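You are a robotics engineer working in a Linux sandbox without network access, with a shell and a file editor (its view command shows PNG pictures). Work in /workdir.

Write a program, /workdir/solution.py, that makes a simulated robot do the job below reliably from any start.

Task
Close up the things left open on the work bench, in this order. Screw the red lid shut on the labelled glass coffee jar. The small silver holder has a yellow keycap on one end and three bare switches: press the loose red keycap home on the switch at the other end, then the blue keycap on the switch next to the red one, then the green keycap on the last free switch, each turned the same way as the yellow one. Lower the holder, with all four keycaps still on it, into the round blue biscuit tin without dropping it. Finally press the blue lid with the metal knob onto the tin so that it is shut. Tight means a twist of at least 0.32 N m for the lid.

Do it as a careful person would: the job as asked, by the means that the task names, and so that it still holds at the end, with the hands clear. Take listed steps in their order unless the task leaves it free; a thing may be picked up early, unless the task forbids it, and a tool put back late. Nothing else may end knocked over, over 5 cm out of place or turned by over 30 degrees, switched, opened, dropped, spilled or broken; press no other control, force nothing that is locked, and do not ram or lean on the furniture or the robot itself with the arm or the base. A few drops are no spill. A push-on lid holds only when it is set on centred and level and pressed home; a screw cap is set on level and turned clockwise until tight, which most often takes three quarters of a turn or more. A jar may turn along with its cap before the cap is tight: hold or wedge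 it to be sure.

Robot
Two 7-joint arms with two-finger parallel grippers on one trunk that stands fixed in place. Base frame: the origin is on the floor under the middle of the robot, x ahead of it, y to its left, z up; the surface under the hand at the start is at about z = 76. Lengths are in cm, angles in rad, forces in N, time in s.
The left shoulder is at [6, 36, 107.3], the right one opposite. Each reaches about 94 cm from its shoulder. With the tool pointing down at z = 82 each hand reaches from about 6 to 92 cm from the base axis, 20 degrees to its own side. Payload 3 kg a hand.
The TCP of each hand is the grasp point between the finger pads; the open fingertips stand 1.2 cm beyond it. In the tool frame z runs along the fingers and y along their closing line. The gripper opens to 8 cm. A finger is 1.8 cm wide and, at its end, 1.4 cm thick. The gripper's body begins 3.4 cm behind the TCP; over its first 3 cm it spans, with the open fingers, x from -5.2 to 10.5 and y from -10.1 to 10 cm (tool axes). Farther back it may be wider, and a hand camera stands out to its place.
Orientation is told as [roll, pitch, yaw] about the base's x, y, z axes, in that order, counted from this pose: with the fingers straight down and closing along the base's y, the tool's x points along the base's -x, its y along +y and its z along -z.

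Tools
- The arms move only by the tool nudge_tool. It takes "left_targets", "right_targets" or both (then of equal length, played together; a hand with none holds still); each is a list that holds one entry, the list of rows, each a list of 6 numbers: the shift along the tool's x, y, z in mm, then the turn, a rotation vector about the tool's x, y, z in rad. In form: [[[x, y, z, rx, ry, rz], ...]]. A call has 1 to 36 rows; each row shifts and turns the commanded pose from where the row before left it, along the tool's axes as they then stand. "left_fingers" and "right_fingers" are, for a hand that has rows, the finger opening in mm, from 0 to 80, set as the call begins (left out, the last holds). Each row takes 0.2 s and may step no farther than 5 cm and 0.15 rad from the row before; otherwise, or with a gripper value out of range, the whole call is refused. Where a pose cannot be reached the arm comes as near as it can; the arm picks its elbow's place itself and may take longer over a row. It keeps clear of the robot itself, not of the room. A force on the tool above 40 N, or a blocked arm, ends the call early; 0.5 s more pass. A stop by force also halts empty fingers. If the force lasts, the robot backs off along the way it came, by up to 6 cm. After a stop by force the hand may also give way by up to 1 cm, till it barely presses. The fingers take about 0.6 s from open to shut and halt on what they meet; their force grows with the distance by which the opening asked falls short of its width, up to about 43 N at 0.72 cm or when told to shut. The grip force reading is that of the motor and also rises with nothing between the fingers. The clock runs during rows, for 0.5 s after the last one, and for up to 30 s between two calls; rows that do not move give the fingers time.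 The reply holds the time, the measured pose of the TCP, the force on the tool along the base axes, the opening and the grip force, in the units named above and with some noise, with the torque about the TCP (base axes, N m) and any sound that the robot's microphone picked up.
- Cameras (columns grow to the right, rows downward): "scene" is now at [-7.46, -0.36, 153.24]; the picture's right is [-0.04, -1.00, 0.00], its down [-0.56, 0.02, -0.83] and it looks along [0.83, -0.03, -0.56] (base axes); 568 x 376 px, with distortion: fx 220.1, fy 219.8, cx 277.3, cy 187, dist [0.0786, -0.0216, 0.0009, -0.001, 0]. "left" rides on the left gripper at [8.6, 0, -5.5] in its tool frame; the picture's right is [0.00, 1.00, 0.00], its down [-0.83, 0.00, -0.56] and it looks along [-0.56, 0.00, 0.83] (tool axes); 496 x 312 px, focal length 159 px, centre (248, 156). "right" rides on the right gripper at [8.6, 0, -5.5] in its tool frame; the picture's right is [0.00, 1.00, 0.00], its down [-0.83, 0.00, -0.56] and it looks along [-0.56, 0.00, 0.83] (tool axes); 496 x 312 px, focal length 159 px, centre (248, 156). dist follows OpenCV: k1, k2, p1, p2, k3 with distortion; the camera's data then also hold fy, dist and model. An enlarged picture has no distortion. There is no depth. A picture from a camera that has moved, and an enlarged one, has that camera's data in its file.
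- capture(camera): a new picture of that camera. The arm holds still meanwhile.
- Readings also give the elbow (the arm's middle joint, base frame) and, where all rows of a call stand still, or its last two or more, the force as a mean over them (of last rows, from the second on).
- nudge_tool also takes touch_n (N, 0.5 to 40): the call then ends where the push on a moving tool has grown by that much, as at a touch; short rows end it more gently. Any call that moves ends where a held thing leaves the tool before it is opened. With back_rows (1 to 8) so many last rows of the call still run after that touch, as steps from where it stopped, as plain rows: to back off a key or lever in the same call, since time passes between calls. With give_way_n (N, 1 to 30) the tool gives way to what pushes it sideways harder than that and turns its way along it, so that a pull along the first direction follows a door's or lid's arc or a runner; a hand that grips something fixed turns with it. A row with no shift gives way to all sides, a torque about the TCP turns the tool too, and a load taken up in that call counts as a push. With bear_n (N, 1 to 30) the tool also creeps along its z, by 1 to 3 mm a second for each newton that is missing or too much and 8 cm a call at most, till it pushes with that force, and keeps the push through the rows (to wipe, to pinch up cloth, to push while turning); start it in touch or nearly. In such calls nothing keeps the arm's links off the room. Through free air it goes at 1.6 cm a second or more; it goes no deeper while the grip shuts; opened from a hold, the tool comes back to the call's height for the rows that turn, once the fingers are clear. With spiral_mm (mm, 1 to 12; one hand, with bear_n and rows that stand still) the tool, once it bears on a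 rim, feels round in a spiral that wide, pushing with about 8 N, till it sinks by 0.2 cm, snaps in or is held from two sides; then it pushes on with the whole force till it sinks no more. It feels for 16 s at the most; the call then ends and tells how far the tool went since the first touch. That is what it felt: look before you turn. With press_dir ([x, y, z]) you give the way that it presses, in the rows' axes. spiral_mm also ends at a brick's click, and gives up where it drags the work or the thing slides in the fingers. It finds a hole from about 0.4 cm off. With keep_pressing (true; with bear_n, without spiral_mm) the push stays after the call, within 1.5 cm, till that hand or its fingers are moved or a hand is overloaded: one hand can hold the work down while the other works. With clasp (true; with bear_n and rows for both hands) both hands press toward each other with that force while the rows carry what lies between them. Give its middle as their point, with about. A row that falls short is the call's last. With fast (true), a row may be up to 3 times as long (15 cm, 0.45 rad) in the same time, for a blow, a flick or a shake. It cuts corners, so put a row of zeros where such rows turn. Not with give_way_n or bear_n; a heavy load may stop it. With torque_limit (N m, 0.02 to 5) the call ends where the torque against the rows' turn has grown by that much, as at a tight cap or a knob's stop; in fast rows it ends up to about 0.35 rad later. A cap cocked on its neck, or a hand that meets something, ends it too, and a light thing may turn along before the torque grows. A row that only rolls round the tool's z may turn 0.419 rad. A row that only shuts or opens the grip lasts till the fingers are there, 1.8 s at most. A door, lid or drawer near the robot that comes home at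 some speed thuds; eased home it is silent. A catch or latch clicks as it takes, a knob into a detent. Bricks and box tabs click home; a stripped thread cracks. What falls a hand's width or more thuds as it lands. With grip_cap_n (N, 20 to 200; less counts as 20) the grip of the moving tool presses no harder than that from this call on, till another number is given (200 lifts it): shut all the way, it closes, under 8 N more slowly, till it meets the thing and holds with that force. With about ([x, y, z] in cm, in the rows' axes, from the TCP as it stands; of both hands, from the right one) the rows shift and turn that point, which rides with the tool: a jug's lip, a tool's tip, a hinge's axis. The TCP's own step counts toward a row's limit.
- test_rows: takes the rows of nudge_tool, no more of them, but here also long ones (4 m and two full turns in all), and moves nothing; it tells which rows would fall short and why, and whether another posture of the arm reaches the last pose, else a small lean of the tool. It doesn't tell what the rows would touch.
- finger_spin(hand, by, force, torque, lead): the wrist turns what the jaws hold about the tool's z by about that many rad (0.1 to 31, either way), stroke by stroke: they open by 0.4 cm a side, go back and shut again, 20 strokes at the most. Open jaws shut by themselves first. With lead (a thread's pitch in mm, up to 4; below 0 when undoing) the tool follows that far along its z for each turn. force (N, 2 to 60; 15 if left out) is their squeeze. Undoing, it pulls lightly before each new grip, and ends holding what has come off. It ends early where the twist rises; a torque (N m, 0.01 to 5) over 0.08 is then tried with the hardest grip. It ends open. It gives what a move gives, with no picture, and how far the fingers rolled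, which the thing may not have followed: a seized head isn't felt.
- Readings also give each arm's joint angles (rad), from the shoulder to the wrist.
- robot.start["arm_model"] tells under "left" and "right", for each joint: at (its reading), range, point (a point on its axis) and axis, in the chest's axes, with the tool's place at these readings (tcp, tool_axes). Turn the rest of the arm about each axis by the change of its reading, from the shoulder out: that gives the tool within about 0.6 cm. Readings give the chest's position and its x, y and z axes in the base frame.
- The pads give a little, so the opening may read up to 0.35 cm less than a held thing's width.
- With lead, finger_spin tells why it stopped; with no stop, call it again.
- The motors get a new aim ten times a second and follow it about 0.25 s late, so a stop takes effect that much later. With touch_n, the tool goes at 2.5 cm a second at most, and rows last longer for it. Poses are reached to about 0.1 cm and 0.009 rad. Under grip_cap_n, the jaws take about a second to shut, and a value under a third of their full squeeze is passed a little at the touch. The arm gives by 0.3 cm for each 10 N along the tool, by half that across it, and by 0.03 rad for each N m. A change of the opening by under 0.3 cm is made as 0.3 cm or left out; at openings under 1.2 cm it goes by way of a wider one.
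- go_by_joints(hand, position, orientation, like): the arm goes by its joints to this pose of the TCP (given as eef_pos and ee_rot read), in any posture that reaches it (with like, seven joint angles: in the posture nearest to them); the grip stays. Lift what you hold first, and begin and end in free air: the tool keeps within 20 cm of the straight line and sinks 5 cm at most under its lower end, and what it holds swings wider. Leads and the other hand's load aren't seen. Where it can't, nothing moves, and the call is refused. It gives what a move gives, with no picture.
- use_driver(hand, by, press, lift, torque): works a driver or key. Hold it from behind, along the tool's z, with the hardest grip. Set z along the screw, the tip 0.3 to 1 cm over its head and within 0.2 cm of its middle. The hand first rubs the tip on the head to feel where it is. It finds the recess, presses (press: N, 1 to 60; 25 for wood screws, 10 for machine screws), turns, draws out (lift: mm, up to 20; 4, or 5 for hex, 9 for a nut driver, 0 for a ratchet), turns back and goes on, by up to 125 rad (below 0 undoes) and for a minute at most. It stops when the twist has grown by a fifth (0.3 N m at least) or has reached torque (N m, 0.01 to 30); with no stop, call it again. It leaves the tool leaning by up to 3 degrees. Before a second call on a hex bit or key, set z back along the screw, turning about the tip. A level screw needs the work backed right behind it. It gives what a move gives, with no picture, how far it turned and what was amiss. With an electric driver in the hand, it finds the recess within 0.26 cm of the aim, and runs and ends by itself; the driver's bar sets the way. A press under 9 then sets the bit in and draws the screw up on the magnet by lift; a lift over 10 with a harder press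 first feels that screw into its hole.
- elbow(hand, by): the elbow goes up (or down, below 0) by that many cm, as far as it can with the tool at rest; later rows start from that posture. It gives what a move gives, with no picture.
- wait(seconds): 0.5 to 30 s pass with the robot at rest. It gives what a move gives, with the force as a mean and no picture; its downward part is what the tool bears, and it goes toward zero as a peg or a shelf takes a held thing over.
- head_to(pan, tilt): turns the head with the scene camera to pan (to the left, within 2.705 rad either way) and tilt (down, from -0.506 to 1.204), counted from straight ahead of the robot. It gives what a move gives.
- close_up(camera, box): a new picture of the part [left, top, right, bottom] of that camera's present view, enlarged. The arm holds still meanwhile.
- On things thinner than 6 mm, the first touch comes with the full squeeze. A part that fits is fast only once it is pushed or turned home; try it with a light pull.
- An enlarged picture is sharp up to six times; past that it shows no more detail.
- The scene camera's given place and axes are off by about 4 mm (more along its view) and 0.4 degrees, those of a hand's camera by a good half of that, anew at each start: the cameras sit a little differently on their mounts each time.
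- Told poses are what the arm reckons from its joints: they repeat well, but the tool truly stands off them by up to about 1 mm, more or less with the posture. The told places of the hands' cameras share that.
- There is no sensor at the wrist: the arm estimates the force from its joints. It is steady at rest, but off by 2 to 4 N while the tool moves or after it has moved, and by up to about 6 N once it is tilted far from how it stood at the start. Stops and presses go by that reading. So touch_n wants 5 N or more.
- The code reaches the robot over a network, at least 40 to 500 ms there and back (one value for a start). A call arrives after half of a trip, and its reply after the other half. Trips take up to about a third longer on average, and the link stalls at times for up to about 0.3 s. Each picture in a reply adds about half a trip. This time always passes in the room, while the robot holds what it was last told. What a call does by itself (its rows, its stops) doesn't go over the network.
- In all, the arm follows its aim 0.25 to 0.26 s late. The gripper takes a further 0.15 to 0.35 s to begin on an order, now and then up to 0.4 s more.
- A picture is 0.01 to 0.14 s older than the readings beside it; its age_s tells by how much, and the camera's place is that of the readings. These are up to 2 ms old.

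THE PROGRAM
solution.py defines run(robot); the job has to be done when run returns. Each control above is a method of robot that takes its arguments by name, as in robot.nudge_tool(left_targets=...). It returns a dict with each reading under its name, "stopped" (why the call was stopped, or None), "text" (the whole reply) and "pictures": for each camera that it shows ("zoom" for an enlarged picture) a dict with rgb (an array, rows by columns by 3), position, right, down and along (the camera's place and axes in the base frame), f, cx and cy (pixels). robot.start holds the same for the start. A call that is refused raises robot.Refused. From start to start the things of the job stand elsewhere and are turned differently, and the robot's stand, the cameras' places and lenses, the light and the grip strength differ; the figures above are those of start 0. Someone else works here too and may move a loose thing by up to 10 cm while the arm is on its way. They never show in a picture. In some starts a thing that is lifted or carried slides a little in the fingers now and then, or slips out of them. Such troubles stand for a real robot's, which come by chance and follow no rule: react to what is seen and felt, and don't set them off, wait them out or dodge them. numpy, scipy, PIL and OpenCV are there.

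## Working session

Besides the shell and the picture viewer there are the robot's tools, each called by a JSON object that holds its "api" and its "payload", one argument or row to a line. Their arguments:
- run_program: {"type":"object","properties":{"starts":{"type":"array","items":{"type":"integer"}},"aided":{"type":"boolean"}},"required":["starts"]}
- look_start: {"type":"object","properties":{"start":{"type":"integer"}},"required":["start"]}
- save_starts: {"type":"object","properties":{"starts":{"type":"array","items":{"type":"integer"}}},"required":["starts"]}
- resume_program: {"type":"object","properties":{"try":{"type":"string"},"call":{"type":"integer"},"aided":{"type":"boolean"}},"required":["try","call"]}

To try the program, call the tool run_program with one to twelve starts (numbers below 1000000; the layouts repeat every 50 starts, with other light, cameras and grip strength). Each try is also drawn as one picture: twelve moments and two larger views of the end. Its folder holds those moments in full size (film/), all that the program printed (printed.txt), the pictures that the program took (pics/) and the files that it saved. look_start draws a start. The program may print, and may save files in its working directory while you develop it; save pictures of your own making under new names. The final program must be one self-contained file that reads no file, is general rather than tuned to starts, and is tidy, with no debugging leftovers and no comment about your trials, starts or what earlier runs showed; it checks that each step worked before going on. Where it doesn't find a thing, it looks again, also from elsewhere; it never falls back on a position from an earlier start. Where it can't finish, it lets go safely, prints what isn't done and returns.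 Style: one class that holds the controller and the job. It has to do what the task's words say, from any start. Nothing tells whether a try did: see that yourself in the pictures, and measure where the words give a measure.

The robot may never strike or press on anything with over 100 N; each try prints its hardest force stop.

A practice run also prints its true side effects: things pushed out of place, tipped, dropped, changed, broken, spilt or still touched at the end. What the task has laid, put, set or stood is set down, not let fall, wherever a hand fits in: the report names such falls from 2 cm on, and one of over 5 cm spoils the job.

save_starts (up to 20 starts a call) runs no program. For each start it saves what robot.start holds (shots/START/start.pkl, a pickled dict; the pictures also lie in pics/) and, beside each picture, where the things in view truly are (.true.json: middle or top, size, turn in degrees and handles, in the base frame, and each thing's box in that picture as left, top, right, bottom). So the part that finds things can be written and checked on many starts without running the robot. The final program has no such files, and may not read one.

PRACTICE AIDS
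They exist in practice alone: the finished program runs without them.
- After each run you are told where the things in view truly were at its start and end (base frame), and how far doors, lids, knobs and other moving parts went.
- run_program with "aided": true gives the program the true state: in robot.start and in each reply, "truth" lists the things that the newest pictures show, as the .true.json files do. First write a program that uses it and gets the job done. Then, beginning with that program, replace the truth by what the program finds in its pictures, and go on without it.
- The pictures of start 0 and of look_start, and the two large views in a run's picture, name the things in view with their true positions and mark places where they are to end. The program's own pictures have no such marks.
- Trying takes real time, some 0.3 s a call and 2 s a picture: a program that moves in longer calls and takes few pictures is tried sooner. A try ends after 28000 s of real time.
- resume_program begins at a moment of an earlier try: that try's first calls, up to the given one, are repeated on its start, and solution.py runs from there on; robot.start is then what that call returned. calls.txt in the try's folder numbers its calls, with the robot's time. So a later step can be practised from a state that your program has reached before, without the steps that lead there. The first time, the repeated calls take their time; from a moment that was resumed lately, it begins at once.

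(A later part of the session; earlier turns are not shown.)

```bash
cd /workdir && cat parts/20_plan.py parts/30_jar.py
```

```text
    # ------------------------------------------------------------ planning

    def nearer_hand(self, place):
        return min(HANDS, key=lambda hand: np.linalg.norm(place[:3] - self.shoulder[hand]))

    def wrist(self, hand, pose):
        """The wrist's position at this pose, and the way from there out to the tool's axis."""
        along = tool_axes(pose)[:, 2]
        behind = pose[:3] - WRIST_BACK * along
        out = behind - self.shoulder[hand]
        out -= (out @ along) * along
        out /= np.linalg.norm(out)
        return behind - WRIST_OUT * out, out

    def slack(self, hand, pose):
        """How much reach is to spare at a pose; below 0 if the arm is not to go there."""
        wrist, out = self.wrist(hand, pose)
        axes = tool_axes(pose)
        twist = SIDE[hand] * np.arctan2(-out @ axes[:, 1], -out @ axes[:, 0])
        spare_twist = (TWIST[1] - TWIST[0]) / 2 - abs(wrap(twist - np.mean(TWIST)))
        distance = np.linalg.norm(wrist - self.shoulder[hand])
        apart = np.linalg.norm((pose - PARKING[OTHER[hand]])[:2])
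        return min(STRETCH - distance, distance - 22, 12 * spare_twist, apart - 30)

    @staticmethod
    def map_value(values, points):
        cells = (points[..., :2] - [MAP_X[0], MAP_Y[0]]) / CELL
        return ndimage.map_coordinates(values, np.moveaxis(cells, -1, 0), order=1, mode='nearest')

    def clearance(self, points, ignore=()):
        """The least distance from the points to the things and the clutter on the bench."""
        above = points[:, 2] - TABLE - CLUTTER_HEIGHT
        least = np.maximum(self.map_value(self.clutter, points), above).min()
        for name, place in self.places.items():
            if name in ignore:
                continue
            for shift, radius, height in BULK[name]:
                offset = points - place[:3] - shift * heading(place[3])
                beside = np.hypot(offset[:, 0], offset[:, 1]) - radius
                least = min(least, np.maximum(beside, offset[:, 2] - height).min())
        return least

    def wrist_points(self, hand, pose):
        """Points on the wrist and on the forearm, which rises from it toward the shoulder."""
        wrist, out = self.wrist(hand, pose)
        along = tool_axes(pose)[:, 2]
        points = wrist + WRIST_POINTS @ np.array([out, SIDE[hand] * np.cross(along, out), along])
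        rising = [0, 0, 0.55] - heading(self.azimuth(hand, wrist))
        return np.vstack([points + back * rising for back in (0, 5, 10)])

    def arm_points(self, hand, pose, opening):
        return np.vstack([pose[:3] + hand_points(opening) @ tool_axes(pose).T,
                          self.wrist_points(hand, pose)])

    @staticmethod
    def footprint(name, place):
        return np.vstack([place[:3] + shift * heading(place[3]) + ring(radius * part, 0, 20)
                          for shift, radius, _ in BULK[name] for part in (1, 0.6, 0.2)])

    def merit(self, hand, pose, name):
        """How well a hand can work at a pose on the named thing; below 0 if it cannot."""
        slack = self.slack(hand, pose)
        if slack < 0:
            return slack
        for other, blocked in self.blocked:
            if other == hand and np.linalg.norm(np.r_[(pose - blocked)[:2], 8 * wrap(pose - blocked)[3:]]) < 2.5:
                return -1.0
        ignore = [name]
        if name in CAPS and pose[2] > TABLE + DECK + 0.7 and abs(np.sin(pose[3] - self.places['holder'][3])) < 0.3:
            ignore.append('holder')     # the fingers straddle the row of switches
        room = self.clearance(self.arm_points(hand, pose, HANDLING[name][0]), ignore) - 0.45
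        return room if room < 0 else min(room, 1.5) + 0.3 * min(slack, 6)

    def is_clear(self, hand, pose, opening):
        """Whether the arm and its load can pass through a pose."""
        least_slack = min(-1.5, self.slack(hand, self.aim[hand]) - 1)
        points, margin = self.arm_points(hand, pose, opening), 1.0
        if self.held[hand]:
            name, (shift, height, yaw, _), _ = self.held[hand]
            centre = pose[:3] - shift * heading(pose[3] - yaw) - [0, 0, height]
            points, margin = np.vstack([points, self.footprint(name, np.r_[centre, pose[3] - yaw])]), 0.4
        return self.clearance(points) > margin and self.slack(hand, pose) > least_slack

    def travel(self, hand, goal, alone=True, **options):
        """Go to a pose by a clear way: an empty hand passes over everything, a load is carried low."""
        if alone:
            self.park(OTHER[hand])
        self.raise_elbow(hand)
        start, goal = self.aim[hand].copy(), self.unwound(hand, goal)
        opening = max(self.opening[hand], options.get('fingers', 0))
        lead, heights = [], np.array([0, 1, 2, 3.5, 5, 7, 10, 14, 18, 22])
        if not self.held[hand] and np.linalg.norm((goal - start)[:2]) > 6:
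            heights += max(0, TABLE + OVER_ALL - max(start[2], goal[2]))
        if self.held[hand] and self.held[hand][0] in CAPS and goal[2] > start[2] + 1:
            # A keycap is pinched only lightly, so it rises late and has not far to fall.
            poses = between(start, np.r_[goal[:2], start[2], goal[3:]], 1.0, 0.1)
            poses = list(takewhile(lambda pose: self.is_clear(hand, pose, opening), poses))
            lead = poses[-3:-2]
        for first in [*lead, start]:
            across = np.cross((goal - first)[:3], [0, 0, 1])
            across = np.r_[across / (np.linalg.norm(across) + 1e-6), 0, 0, 0]
            for more, detour in product(heights, (0, 4, -4, 8, -8, 13, -13)):
                path = [first.copy(), (first + goal) / 2 + detour * across, goal.copy()]
                for pose in path:
                    levels = np.arange(max(first[2], goal[2]) + more, pose[2], -1.0)
                    reachable = (z for z in levels if self.slack(hand, np.r_[pose[:2], z, pose[3:]]) > -1)
                    pose[2] = next(reachable, pose[2])
                poses = [path[0], *between(path[0], path[1], 1.5, 0.15),
                         *between(path[1], path[2], 1.5, 0.15)]
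                if all(self.is_clear(hand, pose, opening) for pose in poses):
                    self.move(hand, first, *path, goal, **options)
                    return self.settle(hand, limit=0.2, tries=2)
        raise Trouble(f'no clear way for the {hand} hand')

    def grips(self, name, bold=False):
        """The (merit, hand, grip) by which a thing can be taken where it is, best first.

        Bold grips lean or come askew, so they reach farther and pass closer to other things.
        """
        place = self.places[name]
        if name in CAPS:
            turns = (0, 2) if self.tilt[name] == ON_SIDE else range(4)
            gap = DECK - SWITCH_TOP if place[2] > TABLE + 1 else 0
            grips = [low_grip(0, gap, turn * PI / 2 + skew, pitch)
                     for turn in turns for skew in SKEWS for pitch in LEANS if not bold]
        elif name == 'holder':
            ways = (((0, -4.4, 4.4), (0, -0.5, 0.5), (0, -0.26, 0.5)) if bold else
                    ((0, -2.2, 2.2), (0,), (0, 0.26, -0.26)))
            grips = [low_grip(shift, 0.55, yaw + skew, pitch)
                     for shift, skew, pitch in product(*ways) for yaw in (0, PI)]
        else:
            height = {'red lid': 2.0, 'blue lid': 3.2, 'jar': JAR_RIM - (0.2 if self.lid_on else 0.7)}[name]
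            grips = [(0, height, yaw, pitch)
                     for yaw in np.arange(24) * PI / 12 for pitch in ((-0.45, 0.45) if bold else (0,))]
        options = [(self.merit(hand, pose_on(place, grip), name), hand, grip)
                   for hand in HANDS for grip in grips]
        return self.ranked(name, options)

    @staticmethod
    def ranked(name, options, least=0.0):
        """The workable (merit, hand, grip), best first; plain grips count for more."""
        def rank(option):
            merit, _, (shift, _, yaw, pitch) = option
            askew = (1.5 * abs(np.sin(yaw)) + 0.5 * abs(np.sin(2 * yaw))) * (name in (*CAPS, 'holder'))
            return 0.2 * abs(shift) + abs(pitch) * (8 if name in CAPS else 1) + askew - merit

        return sorted((option for option in options if option[0] >= least), key=rank)

    @contextmanager
    def imagined(self, name, place):
        """Plan as if a thing stood at another place."""
        before = dict(self.places)
        self.places[name] = place
        try:
            yield
        finally:
            self.places = before

    def is_free(self, name, place, margin=1.0):
        points = self.footprint(name, place)
        return (self.map_value(self.table_edge, points).min() > 2
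                and self.clearance(points, [name]) > margin)

    def free_places(self, name, start, turns=(0,)):
        """Free places for a thing on the table, the nearest to start first."""
        steps = np.arange(-24, 25, 1.5)
        changes = np.array(list(product(steps, steps, [0], turns)))
        effort = np.hypot(changes[:, 0], changes[:, 1]) + 3 * np.abs(changes[:, 3])
        for change in changes[np.argsort(effort)][:2500]:
            place = np.r_[start[:2], TABLE, start[3]] + change
            if self.is_free(name, place, 1.2 if name == 'jar' else 2.5):
                yield place

    # ------------------------------------------------------------ handling

    def fetch(self, name, choose):
        """Take a thing once a look from over it confirms its place; choose() gives (hand, grip)."""
        opening, _, _, hover = HANDLING[name]
        for count in range(12):
            hand, grip = choose()
            expected, tilt = self.places[name].copy(), self.tilt[name]
            self.travel(hand, pose_on(expected, grip) + hover * UP, fingers=opening, rest=2)
            self.look(hand, name)
            change = self.places[name] - expected
            if (np.linalg.norm(change[:3]) < 1.2 and abs(wrap(change[3])) < 0.2 and self.tilt[name] == tilt
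                    and self.merit(hand, pose_on(self.places[name], grip), name) > -0.25):
                if self.take(hand, name, grip):
                    to_carry = name in CAPS and expected[2] < TABLE + 1 and tilt == 0 and not grip[3]
                    if not to_carry or count > 4 or self.sits_well(hand, grip):
                        return hand, squared(name, grip)
                    self.put_back(hand)
                self.look(hand, name)
        raise Trouble(f'the {name} cannot be taken')

    def take(self, hand, name, grip):
        """Go down on a thing from the hovering pose and grip it; back there if that fails."""
        pose = pose_on(self.places[name], grip)
        over = pose.copy()
        over[2] = self.aim[hand][2]
        self.move(hand, over)
        short = 0.35 if name in CAPS else 0.0
        if self.lower(hand, pose[2] + short, step=0.45, touch=9) < pose[2] + short + 0.3:
            self.settle(hand)
            if name in CAPS:
                self.pinch_keycap(hand, name, pose)
            else:
                self.set_fingers(hand, 0, rest=5)
            if self.is_gripping(hand, name):
                self.held[hand] = (name, squared(name, grip), self.places.pop(name))
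                return True
            self.set_fingers(hand, HANDLING[name][0], rest=3)
        self.move(hand, over, step=1.2, rest=1)
        return False

    def pinch_keycap(self, hand, cap, pose):
        """A keycap tapers and holds only at its lowest edge: pinch it lightly, tips on the ground."""
        self.set_fingers(hand, 19.5)
        for depth in (0.3, 0.55, 0.8):
            self.follow(hand, [pose - depth * UP], step=0.12, rest=1)
            if self.error(hand)[2] < -0.12:
                break
        pose = pose.copy()
        pose[2] = self.measured(hand)[2] - 0.04
        self.follow(hand, [pose], rest=1)
        for opening in (14.5, 11, 7.5) if self.tilt[cap] is None else (14.5,):
            if not self.is_gripping(hand, cap) or opening == 14.5:
                self.set_fingers(hand, opening, rest=3)
        self.pinched_at = (self.measured(hand) - pose)[:3] @ heading(pose[3])
        self.follow(hand, [pose + 0.55 * UP], step=0.25, rest=2)

    def sits_well(self, hand, grip):
        """A keycap shifts when it is pinched askew, and stays put once it lies flat against one pad."""
        if abs(np.sin(2 * grip[2])) > 0.1:
            return False
        quality, slide, roll = self.keycap_in_hand(hand)
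        return quality > 0.55 and abs(roll) > 0.05 and abs(slide) < 0.15

    def put_back(self, hand):
        _, grip, place = self.held[hand]
        self.lower(hand, self.aim[hand][2] - 0.4, step=0.15)
        self.let_go(hand, np.r_[place[:3], self.aim[hand][3] - grip[2]])

    def open_hand(self, hand, place=None):
        """Open the fingers; what they held is then taken to be at the place given."""
        (name, _, origin), self.held[hand] = self.held[hand], None
        if place is not None:
            self.places[name] = place
        if name == 'jar':
            self.jar_moved += place - origin
        self.set_fingers(hand, HANDLING[name][0], rest=3)

    def let_go(self, hand, place=None):
        self.open_hand(hand, place)
        self.move(hand, self.aim[hand] + 4.0 * UP, step=1.2, rest=1)

    def set_down(self, hand, place):
        """Carry the held thing low over the table to a place, and stand it there."""
        name, grip, _ = self.held[hand]
        pose = pose_on(place, grip)
        self.travel(hand, pose + 0.5 * UP, step=1.5, turn=0.1)
        self.lower(hand, pose[2] + (0.05 if name in CAPS else -0.4), step=0.15)
        self.let_go(hand, place)

    def plan_move(self, name, good, turns, wanted):
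        """The (hand, grip, place) that relocate needs, or None."""
        plain, bold = self.grips(name), self.grips(name, bold=True)
        for options in filter(None, [plain + bold] if wanted else [plain, bold]):
            for place in self.free_places(name, wanted() if wanted else self.places[name], turns):
                for _, hand, grip in options:
                    pose = pose_on(place, squared(name, grip))
                    if self.slack(hand, pose) >= 0 and self.merit(hand, pose, name) >= 0:
                        with self.imagined(name, place):
                            if good():
                                return hand, grip, place
                        break
        return None

    def relocate(self, name, good, turns=(0,), wanted=None):
        """Move a thing to the free place, nearest to its own or to wanted(), at which good() holds."""
        plan = {}

        def choose():
            plan['move'] = self.plan_move(name, good, turns, wanted)
            if not plan['move']:
                raise Trouble(f'no way to move the {name} to a better place')
            return plan['move'][:2]

        def is_apart(other, distance):
            return np.linalg.norm((self.places[other] - self.places[name])[:2]) > distance

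        if name != 'jar' and not is_apart('jar', 28) and not self.plan_move(name, good, turns, wanted):
            self.relocate('jar', lambda: is_apart('jar', 28))
        if name in CAPS and not is_apart('holder', 12) and not self.plan_move(name, good, turns, wanted):
            self.relocate('holder', lambda: is_apart('holder', 12) and self.holder_is_handy(0.5), HOLDER_TURNS)
        hand, _ = self.fetch(name, choose)
        self.set_down(hand, plan['move'][2])
        self.look(hand, name)

    def make_room(self, wish, things=('jar',)):
        """If just one of these things keeps a wish from holding, stand it aside."""
        for name in things:
            if name in self.places and not wish():
                with self.imagined(name, np.r_[0, 0, TABLE, 0]):
                    possible = wish()
                if possible:
                    self.relocate(name, wish)

    # ------------------------------------------------------------- the jar

    def close_jar(self):
        if not self.lid_on:
            hand = self.put_lid_on()
            self.run_lid_down(hand)
        self.tighten_lid()
        self.snapped = False

    def put_lid_on(self):
        """Take the red lid and slip it over the jar's neck."""
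        def workable(spare=0.0):
            over_jar = np.r_[self.places['jar'][:2], TABLE + 20]
            return [(hand, grip) for merit, hand, grip in self.grips('red lid') if merit >= spare
                    and self.slack(hand, np.r_[over_jar, self.azimuth(hand, over_jar), 0, 0]) > 2 * spare]

        def choose():
            if not workable():
                raise Trouble('no hand reaches both the red lid and the jar')
            return workable()[0]

        if not workable():
            self.relocate('jar', lambda: bool(workable(1.3)))
        hand, grip = self.fetch('red lid', choose)
        for attempt in range(8):
            if attempt % 2 == 0:
                self.look_into_jar(hand)
                offset = self.lid_offset(hand)
            jar = self.places['jar']
            yaw = self.azimuth(hand, jar) + max(SIDE[hand] * np.array(TWIST)) - 0.3
            nudge = 0.14 * heading(attempt * PI / 4 + yaw) * (attempt % 2)
            rim = np.r_[jar[:3] + nudge + [0, 0, JAR_RIM + grip[1]], yaw, 0, 0]
            rim[:3] -= tool_axes(rim) @ offset
            self.travel(hand, rim + 0.9 * UP, step=2.5)
            self.settle(hand)
            seat = rim[2] - JAR_RIM + LID_SEAT
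            reached = self.lower(hand, seat - 0.3, touch=5)
            if reached > seat + 0.6:
                reached = self.coax_lid(hand, seat)
            self.check_hold(hand)
            if reached < seat + 0.6:
                return hand
            self.move(hand, self.aim[hand] + 1.0 * UP, step=0.5)
        raise Trouble('the red lid does not go over the neck')

    def look_into_jar(self, hand):
        """Find the jar's mouth with the hand's camera straight over it."""
        for _ in range(4):
            jar = self.places['jar'].copy()
            views = [np.r_[jar[:3] + 7 * heading(yaw) + [0, 0, JAR_RIM + 5.5], yaw, 0, 0]
                     for yaw in self.aim[hand][3] + np.arange(-12, 12) * PI / 12]
            views = [self.unwound(hand, view) for view in views if self.slack(hand, view) > 0]
            if not views:
                raise Trouble('the jar is out of reach')
            self.travel(hand, max(views, key=lambda view: view[3]), step=3, rest=2)
            self.look(hand, 'jar')
            if np.linalg.norm(self.places['jar'][:2] - jar[:2]) < 1.5:
                return
        raise Trouble('the jar is not where it was seen')

    def coax_lid(self, hand, seat):
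        """Turn the lid to and fro under a light push, so that it drops off the rim."""
        pose = self.aim[hand] - 0.15 * UP
        self.follow(hand, [pose, pose - 0.6 * TURN, pose - 0.05 * TURN], turn=0.08)
        if self.error(hand)[2] < -0.09:
            return self.measured(hand)[2]
        return self.lower(hand, seat - 0.3, touch=5)

    def run_lid_down(self, hand):
        """Turn the lid clockwise through the wrist's range, pushing so that the jar stays."""
        pose = self.aim[hand].copy()
        pose[2] = self.measured(hand)[2] - 0.45
        end = pose - 0.3 * UP
        end[3] = self.azimuth(hand, pose) + min(SIDE[hand] * np.array(TWIST)) + 0.65
        self.follow(hand, [pose], step=0.15)
        if self.error(hand)[2] > -0.15:
            raise Trouble('the red lid does not rest on the jar')
        before = self.measured(hand)[2]
        self.follow(hand, [end], turn=0.14)
        end = self.aim[hand].copy()
        end[2] = self.measured(hand)[2]
        if end[2] > before - 0.08:
            self.follow(hand, [pose + 0.3 * UP], turn=0.14)
            raise Trouble('the thread does not take the red lid')
        self.follow(hand, [end], step=0.2)
        self.lid_on, self.lid_turn = True, pose[3] - end[3]
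        self.places['jar'] = np.r_[end[:2], TABLE, 0]
        self.let_go(hand)

    @staticmethod
    def side_pose(place, approach):
        """The pose of a hand that holds the jar's waist, coming level along approach."""
        return np.r_[place[:3] - heading(approach) + [0, 0, JAR_WAIST], approach + PI, 1.5, 0]

    def plan_brace(self, hand):
        """The nearest place where the other hand can hold the jar while this one turns the lid."""
        helper, jar = OTHER[hand], self.places['jar']
        for place in [jar, *self.free_places('jar', jar)]:
            if not 62 < np.linalg.norm((place[:3] - self.shoulder[helper])[:2]) < 86:
                continue
            for swing in (0.35, 0.55, 0.15):
                approach = self.azimuth(helper, place) + SIDE[helper] * swing
                pose = self.side_pose(place, approach)
                body = np.vstack([hand_points(80), ring(5.3, -20), ring(5.3, -26)])
                body = pose[:3] + body @ tool_axes(pose).T
                lane = np.vstack([body - back * heading(approach) for back in (0, 2.5, 5, 7.5)])
                if self.clearance(lane, ['jar']) < 0.5:
                    continue
                for yaw in (approach, approach + PI):
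                    ends = [np.r_[place[:3] + [0, 0, JAR_RIM], yaw + end, 0, 0] for end in (-0.5, 0.5)]
                    if all(self.slack(hand, end) > 0 for end in ends):
                        return place, approach, yaw
        return None

    def tighten_lid(self):
        """Hold the jar with one hand and turn the lid with the other until it is tight."""
        plan = {}

        def choose():
            jar = self.places['jar']
            for hand in sorted(HANDS, key=lambda h: np.linalg.norm(jar[:3] - self.shoulder[h])):
                options = [grip for _, h, grip in self.grips('jar') if h == hand]
                plan['brace'] = options and self.plan_brace(hand)
                if plan['brace']:
                    plan['stays'] = plan['brace'][0] is jar
                    yaw = plan['brace'][2] + 0.5 - jar[3]
                    return hand, min(options, key=lambda grip: abs(wrap(grip[2] - yaw)))
            raise Trouble('no room to hold the jar')

        hand, grip = self.fetch('jar', choose)
        place, approach, yaw = plan['brace']
        if plan['stays']:
            place = self.held[hand][2]
        else:
            pose = pose_on(place, grip)
            self.travel(hand, pose + 0.7 * UP, step=1.5)
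            self.lower(hand, pose[2] - 0.4, step=0.15)
            self.check_hold(hand)
        self.open_hand(hand, place)
        first = np.r_[self.aim[hand][:3], yaw + 0.5, 0, 0]
        self.move(hand, first)
        self.brace_jar(OTHER[hand], place, approach)
        self.twist_tight(hand, self.aim[hand].copy())
        self.jar_moved[3] = -np.clip(self.lid_turn - THREAD, 0, 0.6)    # the jar has turned by the excess
        self.release_jar()
        self.move(hand, self.aim[hand] + 4 * UP)
        self.return_jar()

    def brace_jar(self, hand, place, approach):
        pose = self.side_pose(place, approach)
        back = pose - np.r_[7.5 * heading(approach), 0, 0, 0]
        posture = SIDE_POSTURE.copy()
        posture[0] -= SIDE[hand] * self.azimuth(hand, place)
        highs = [back - np.r_[away * heading(approach), 0, 0, 0] + up * UP
                 for away, up in ((10, 17), (6, 15), (16, 17), (10, 22), (20, 22))]
        parking = self.aim[hand].copy(), self.state[hand + '_joint angles']
        self.swing_to(hand, highs, posture)
        self.bracing = (hand, back, self.aim[hand].copy(), *parking)
        self.move(hand, back + 7 * UP, fingers=80)
        if not self.follow(hand, [back, pose], step=0.5, touch_n=12):
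            raise Trouble('the hand met something on its way to the jar')
        self.set_fingers(hand, 0, rest=5)
        if not 6.9 < self.gap(hand) < 7.8:
            raise Trouble('the jar is not held at its waist')

    def swing_to(self, hand, poses, posture):
        """Change the arm's posture in free air, going to the first pose that it can."""
        for pose in poses:
            angles = Rotation.from_matrix(tool_axes(pose) @ DOWN).as_euler('xyz')
            with suppress(self.robot.Refused):
                self.call('go_by_joints', hand=hand, position=pose[:3].tolist(),
                          orientation=angles.tolist(), like=[float(q) for q in posture])
                self.aim[hand] = self.measured(hand)
                return
        raise Trouble(f'the {hand} arm cannot change its posture')

    def twist_tight(self, hand, first):
        """Turn stroke by stroke until the twist stops the hand twice running."""
        for _ in range(10):
            self.set_fingers(hand, 0, rest=4)
            if not 6.0 < self.gap(hand) < 6.9:
                raise Trouble('the red lid is not between the fingers')
            end, stops, tight = first - TURN, [], False
            while not tight and len(stops) < 4 and not self.follow(hand, [end], turn=0.04, torque_limit=0.7):
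                stops.append(self.aim[hand][3])
                tight = len(stops) > 1 and stops[-2] - stops[-1] < 0.15
            self.lid_turn += first[3] - self.aim[hand][3]
            self.set_fingers(hand, 80, rest=3)
            if tight:
                return
            self.move(hand, first)
        raise Trouble('the red lid does not come tight')

    def release_jar(self):
        hand, back, high, parking, posture = self.bracing
        self.set_fingers(hand, 80, rest=4)
        if self.aim[hand][2] < back[2] + 6:
            self.follow(hand, [back, back + 7 * UP], step=1.5)
        self.follow(hand, [high])
        self.swing_to(hand, [parking + up * UP for up in (0, 3, -3, 6)], posture)
        self.bracing, self.parked[hand] = None, True

    def return_jar(self):
        """Stand the jar back as it was found, if it had to be moved or has turned with its lid."""
        if np.linalg.norm(self.jar_moved[:2]) > 2.0 or abs(self.jar_moved[3]) > 0.42:
            self.relocate('jar', lambda: True, wanted=lambda: self.places['jar'] - self.jar_moved)
```

```bash
cd /workdir && cat parts/40_caps.py parts/50_tin.py
```

```text
    # --------------------------------------------------------- the keycaps

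    def seat(self, cap):
        """The place of a keycap once it is home on its switch."""
        holder = self.places['holder']
        return np.r_[holder[:3] + SWITCH[cap] * heading(holder[3]) + [0, 0, CAP_SEAT],
                     holder[3] + self.legend_turn]

    def fitting_grips(self, cap):
        """The (merit, hand, grip) that can set a keycap on its switch, fingers across the row."""
        grips = [(0, TIP, yaw - self.legend_turn, 0) for yaw in (0, PI)]
        options = [(self.merit(hand, pose_on(self.seat(cap), grip), cap), hand, grip)
                   for hand in HANDS for grip in grips]
        return [option for option in options if option[0] >= 0]

    def useful_grips(self, cap, least=0.0):
        """The grips that take a keycap where it lies and can then fit it or tip it up, best first."""
        place, options = self.places[cap], []
        if self.tilt[cap] == 0:
            for (merit, hand, grip), (more, other, fitting) in product(self.grips(cap), self.fitting_grips(cap)):
                if hand == other and abs(wrap(grip[2] - fitting[2])) < PI / 4 and not grip[3]:
                    options.append((min(merit, more), hand, grip))
        elif self.tilt[cap]:
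            for hand, turn in product(HANDS, (0, 2) if self.tilt[cap] == ON_SIDE else range(4)):
                grips = [low_grip(0, 0, turn * PI / 2, pitch) for pitch in TIPPING[::1 if turn else -1]]
                if np.cos(place[3] + turn * PI / 2 - self.azimuth(hand, place)) < 0.4:
                    merit = min(self.merit(hand, pose_on(place, grip), cap) for grip in grips)
                    options.append((merit, hand, grips[0]))
        return self.ranked(cap, options, least)

    def holder_is_handy(self, least=0.0):
        loose = [cap for cap in CAPS if cap not in self.fitted]
        return (all(any(option[0] >= least for option in self.fitting_grips(cap)) for cap in loose)
                and any(option[0] >= least for option in self.packing_grips()))

    def arrange_holder(self):
        """Bring the holder to where all that is left to do on it can be done."""
        if not self.holder_is_handy():
            self.make_room(lambda: bool(self.grips('holder')))
            self.relocate('holder', lambda: self.holder_is_handy(1.3), HOLDER_TURNS)

    def fit_keycap(self, cap):
        def choose():
            options = self.useful_grips(cap)
            if not options:
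                raise Trouble(f'the {cap} lies awkwardly')
            return options[0][1:]

        for _ in range(12):
            if self.snapped:
                self.snapped = False
                self.fitted.append(cap)
                del self.places[cap]
                return
            self.inspect(cap)
            if self.places[cap][2] < TABLE + 1:
                self.arrange_holder()
            self.make_room(lambda: bool(self.useful_grips(cap)))
            if not self.useful_grips(cap):
                self.make_room(lambda: bool(self.grips(cap)), ('jar', *(set(CAPS) - {cap})))
                self.relocate(cap, lambda: self.tilt[cap] is None or bool(self.useful_grips(cap, 1.0)),
                              turns=np.arange(-4, 4) * PI / 4)
                continue
            hand, grip = self.fetch(cap, choose)
            if self.tilt[cap]:
                self.tip_keycap(hand, grip)
                continue
            if self.snapped:    # one that lay on its switch can go home as it is pinched
                self.put_back(hand)
            else:
                self.lay_on_switch(hand, cap, grip)
            self.press_home(hand, pose_on(self.seat(cap), (0, CAP_HEIGHT + TIP, *grip[2:])))
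        raise Trouble(f'the {cap} does not snap on')

    def tip_keycap(self, hand, grip):
        """Roll a toppled keycap over by a quarter turn: from its top to its side, from there upright."""
        place = self.held[hand][2]
        pose = pose_on(place, low_grip(0, 0, grip[2], sum(TIPPING) - grip[3]))
        self.move(hand, self.aim[hand] + 0.7 * UP, pose + 1.2 * UP, step=0.5, turn=0.08)
        self.lower(hand, pose[2] + 0.1, step=0.15)
        self.let_go(hand, place)

    def lay_on_switch(self, hand, cap, grip):
        self.hover_over_switch(hand, cap, grip)
        quality, slide, _ = self.keycap_in_hand(hand)
        pose = pose_on(self.seat(cap), grip)
        pose[:3] += heading(pose[3]) * (slide if quality > 0.55 and abs(slide) > 0.2 else self.pinched_at)
        self.move(hand, pose + 0.6 * UP, step=1.0, rest=1)
        self.settle(hand, limit=0.04, tries=6)
        self.follow(hand, [pose - 0.25 * UP], step=0.15, rest=1)
        self.held[hand], self.places[cap] = None, self.seat(cap) - [0, 0, CAP_SEAT - SWITCH_TOP, 0]
        self.set_fingers(hand, 26, rest=3)

    def hover_over_switch(self, hand, cap, grip):
        for _ in range(4):
            expected = self.seat(cap)
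            pose = pose_on(expected, grip)
            if self.merit(hand, pose, cap) < -0.25:
                raise Trouble('the holder stands awkwardly')
            self.travel(hand, pose + 1.6 * UP, step=1.5, turn=0.1, rest=2)
            self.look(hand, 'holder')
            change = self.seat(cap) - expected
            if np.linalg.norm(change[:2]) < 1.0 and abs(wrap(change[3])) < 0.2:
                return
        raise Trouble('the holder is not where it was seen')

    # ------------------------------------------------------------- the tin

    def packing_pose(self, yaw):
        """The hand's pose with the holder's edge on the tin's floor.

        The palm is wider than the tin, so the hand rolls until one end of it dips inside,
        and it pitches so that the camera clears the rim.
        """
        tin = self.places['tin']
        centre = tin[:3] - 1.8 * heading(yaw) + 3.6 * heading(yaw + PI / 2)
        return np.r_[centre + [0, 0, TIN_FLOOR + 2.6], yaw, 0.26, 0.385]

    def best_packing(self, hand):
        """The (merit, pose) of the best way for a hand into the tin."""
        options = []
        for yaw in np.arange(24) * PI / 12:
            pose = self.packing_pose(yaw)
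            level = pose * [1, 1, 1, 1, 1, 0] + 10 * UP
            room = min(self.clearance(self.wrist_points(hand, pose)),
                       self.clearance(self.arm_points(hand, pose, 58), ['tin', 'holder']))
            slack = min(self.slack(hand, pose), self.slack(hand, level))
            options.append((min(room - 1.5, 0.5 * slack), pose))
        return max(options, key=lambda option: option[0])

    def packing_grips(self):
        """The (merit, hand, grip) by which the holder can be taken and lowered into the tin."""
        options = []
        for hand, yaw in product(HANDS, (0, PI)):
            grip = (-1.2 * np.cos(yaw), 2.0, yaw, 0.26)
            tin = self.places['tin']
            if np.linalg.norm((tin[:3] - self.shoulder[hand])[:2]) < 78:
                options.append((self.merit(hand, pose_on(self.places['holder'], grip), 'holder'),
                                hand, grip))
        return self.ranked('holder', options)

    def look_into_tin(self, hand):
        for _ in range(3):
            tin = self.places['tin'].copy()
            views = [np.r_[tin[:3] + 4 * heading(yaw) + [0, 0, TIN_RIM + 13], yaw, 0, 0]
                     for yaw in np.arange(12) * PI / 6]
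            views = [self.unwound(hand, view) for view in views]
            view = max(views, key=lambda view: min(self.slack(hand, view), 3)
                       - abs(view[3] - self.aim[hand][3]))
            self.travel(hand, view, rest=2)
            seen = self.look(hand, 'tin')
            if np.linalg.norm(self.places['tin'][:2] - tin[:2]) < 1.5:
                return seen
        raise Trouble('the tin is not where it was seen')

    def holder_is_in_tin(self):
        """Whether all four keycaps are to be seen inside the tin."""
        view = self.look_into_tin(self.nearer_hand(self.places['tin']))
        inside = self.places['tin'][:3] + [0, 0, TIN_FLOOR + CAP_SEAT + CAP_HEIGHT]
        return all(0.2 < blob(view, hue(cap), inside, 9.3)[0] < 8 for cap in SWITCH)

    def pack_holder(self):
        if self.holder_is_in_tin():
            self.packed = True
            self.places.pop('holder', None)
            return
        if self.packed:
            raise Trouble('the holder does not show its four keycaps in the tin')
        self.arrange_holder()

        def choose():
            options = self.packing_grips()
            if not options:
                raise Trouble('the holder stands awkwardly')
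            return options[0][1:]

        hand, _ = self.fetch('holder', choose)
        for _ in range(5):
            tin = self.places['tin'].copy()
            merit, pose = self.best_packing(hand)
            if merit < -0.7:
                raise Trouble('the tin is out of reach')
            outward = np.r_[heading(pose[3] + PI / 2), 0, 0, 0]
            entry = pose - 0.9 * outward + 5.0 * UP
            over = entry - 1.0 * outward + 4.6 * UP
            self.travel(hand, over * [1, 1, 1, 1, 1, 0], step=2, turn=0.1, rest=2)
            self.look(hand, 'tin')
            if np.linalg.norm(self.places['tin'][:2] - tin[:2]) < 0.25:
                break
        else:
            raise Trouble('the tin is not where it was seen')
        self.move(hand, over, turn=0.08)
        self.settle(hand)
        self.follow(hand, [entry, pose - 0.6 * UP], step=0.3, touch_n=6)
        self.check_hold(hand)
        if self.measured(hand)[2] > pose[2] + 0.8:
            self.follow(hand, [entry, over], step=1.0)
            self.move(hand, over * [1, 1, 1, 1, 1, 0])
            raise Trouble('the holder did not get down to the floor of the tin')
        self.held[hand] = None
        self.packed = True
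        for opening in (44, 50):
            self.set_fingers(hand, opening, rest=3)
        self.move(hand, entry, over, step=1.0)
        self.move(hand, over * [1, 1, 1, 1, 0, 0] + 2 * UP)
        self.pack_holder()

    def shut_tin(self):
        def choose():
            tin = self.places['tin']
            for _, hand, grip in self.grips('blue lid'):
                if self.merit(hand, pose_on(np.r_[tin[:2], TABLE + TIN_SEAT, 0], grip), 'blue lid') > 0.5:
                    return hand, grip
            raise Trouble('no hand reaches both the blue lid and the tin')

        self.look_into_tin(choose()[0])
        hand, grip = self.fetch('blue lid', choose)
        for nudge in (np.zeros(3), *ring(0.25, 0, 6)):
            place = np.r_[self.places['tin'][:3] + nudge + [0, 0, TIN_SEAT], 0]
            seat, self.snapped = pose_on(place, grip), False
            self.travel(hand, seat + 2.4 * UP, step=2)
            self.settle(hand)
            reached = self.lower(hand, seat[2] - 0.2, step=0.2)
            self.check_hold(hand)
            if reached < seat[2] + 0.45 and self.press(hand, (0.4, 0.8)):
                self.open_hand(hand, place)
                if not self.press_home(hand, pose_on(place, (0, KNOB_TOP + TIP, *grip[2:]))):
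                    raise Trouble('the blue lid does not hold')
                return
            self.move(hand, self.aim[hand] + 2.0 * UP, step=0.7)
        raise Trouble('the blue lid does not go onto the tin')
```

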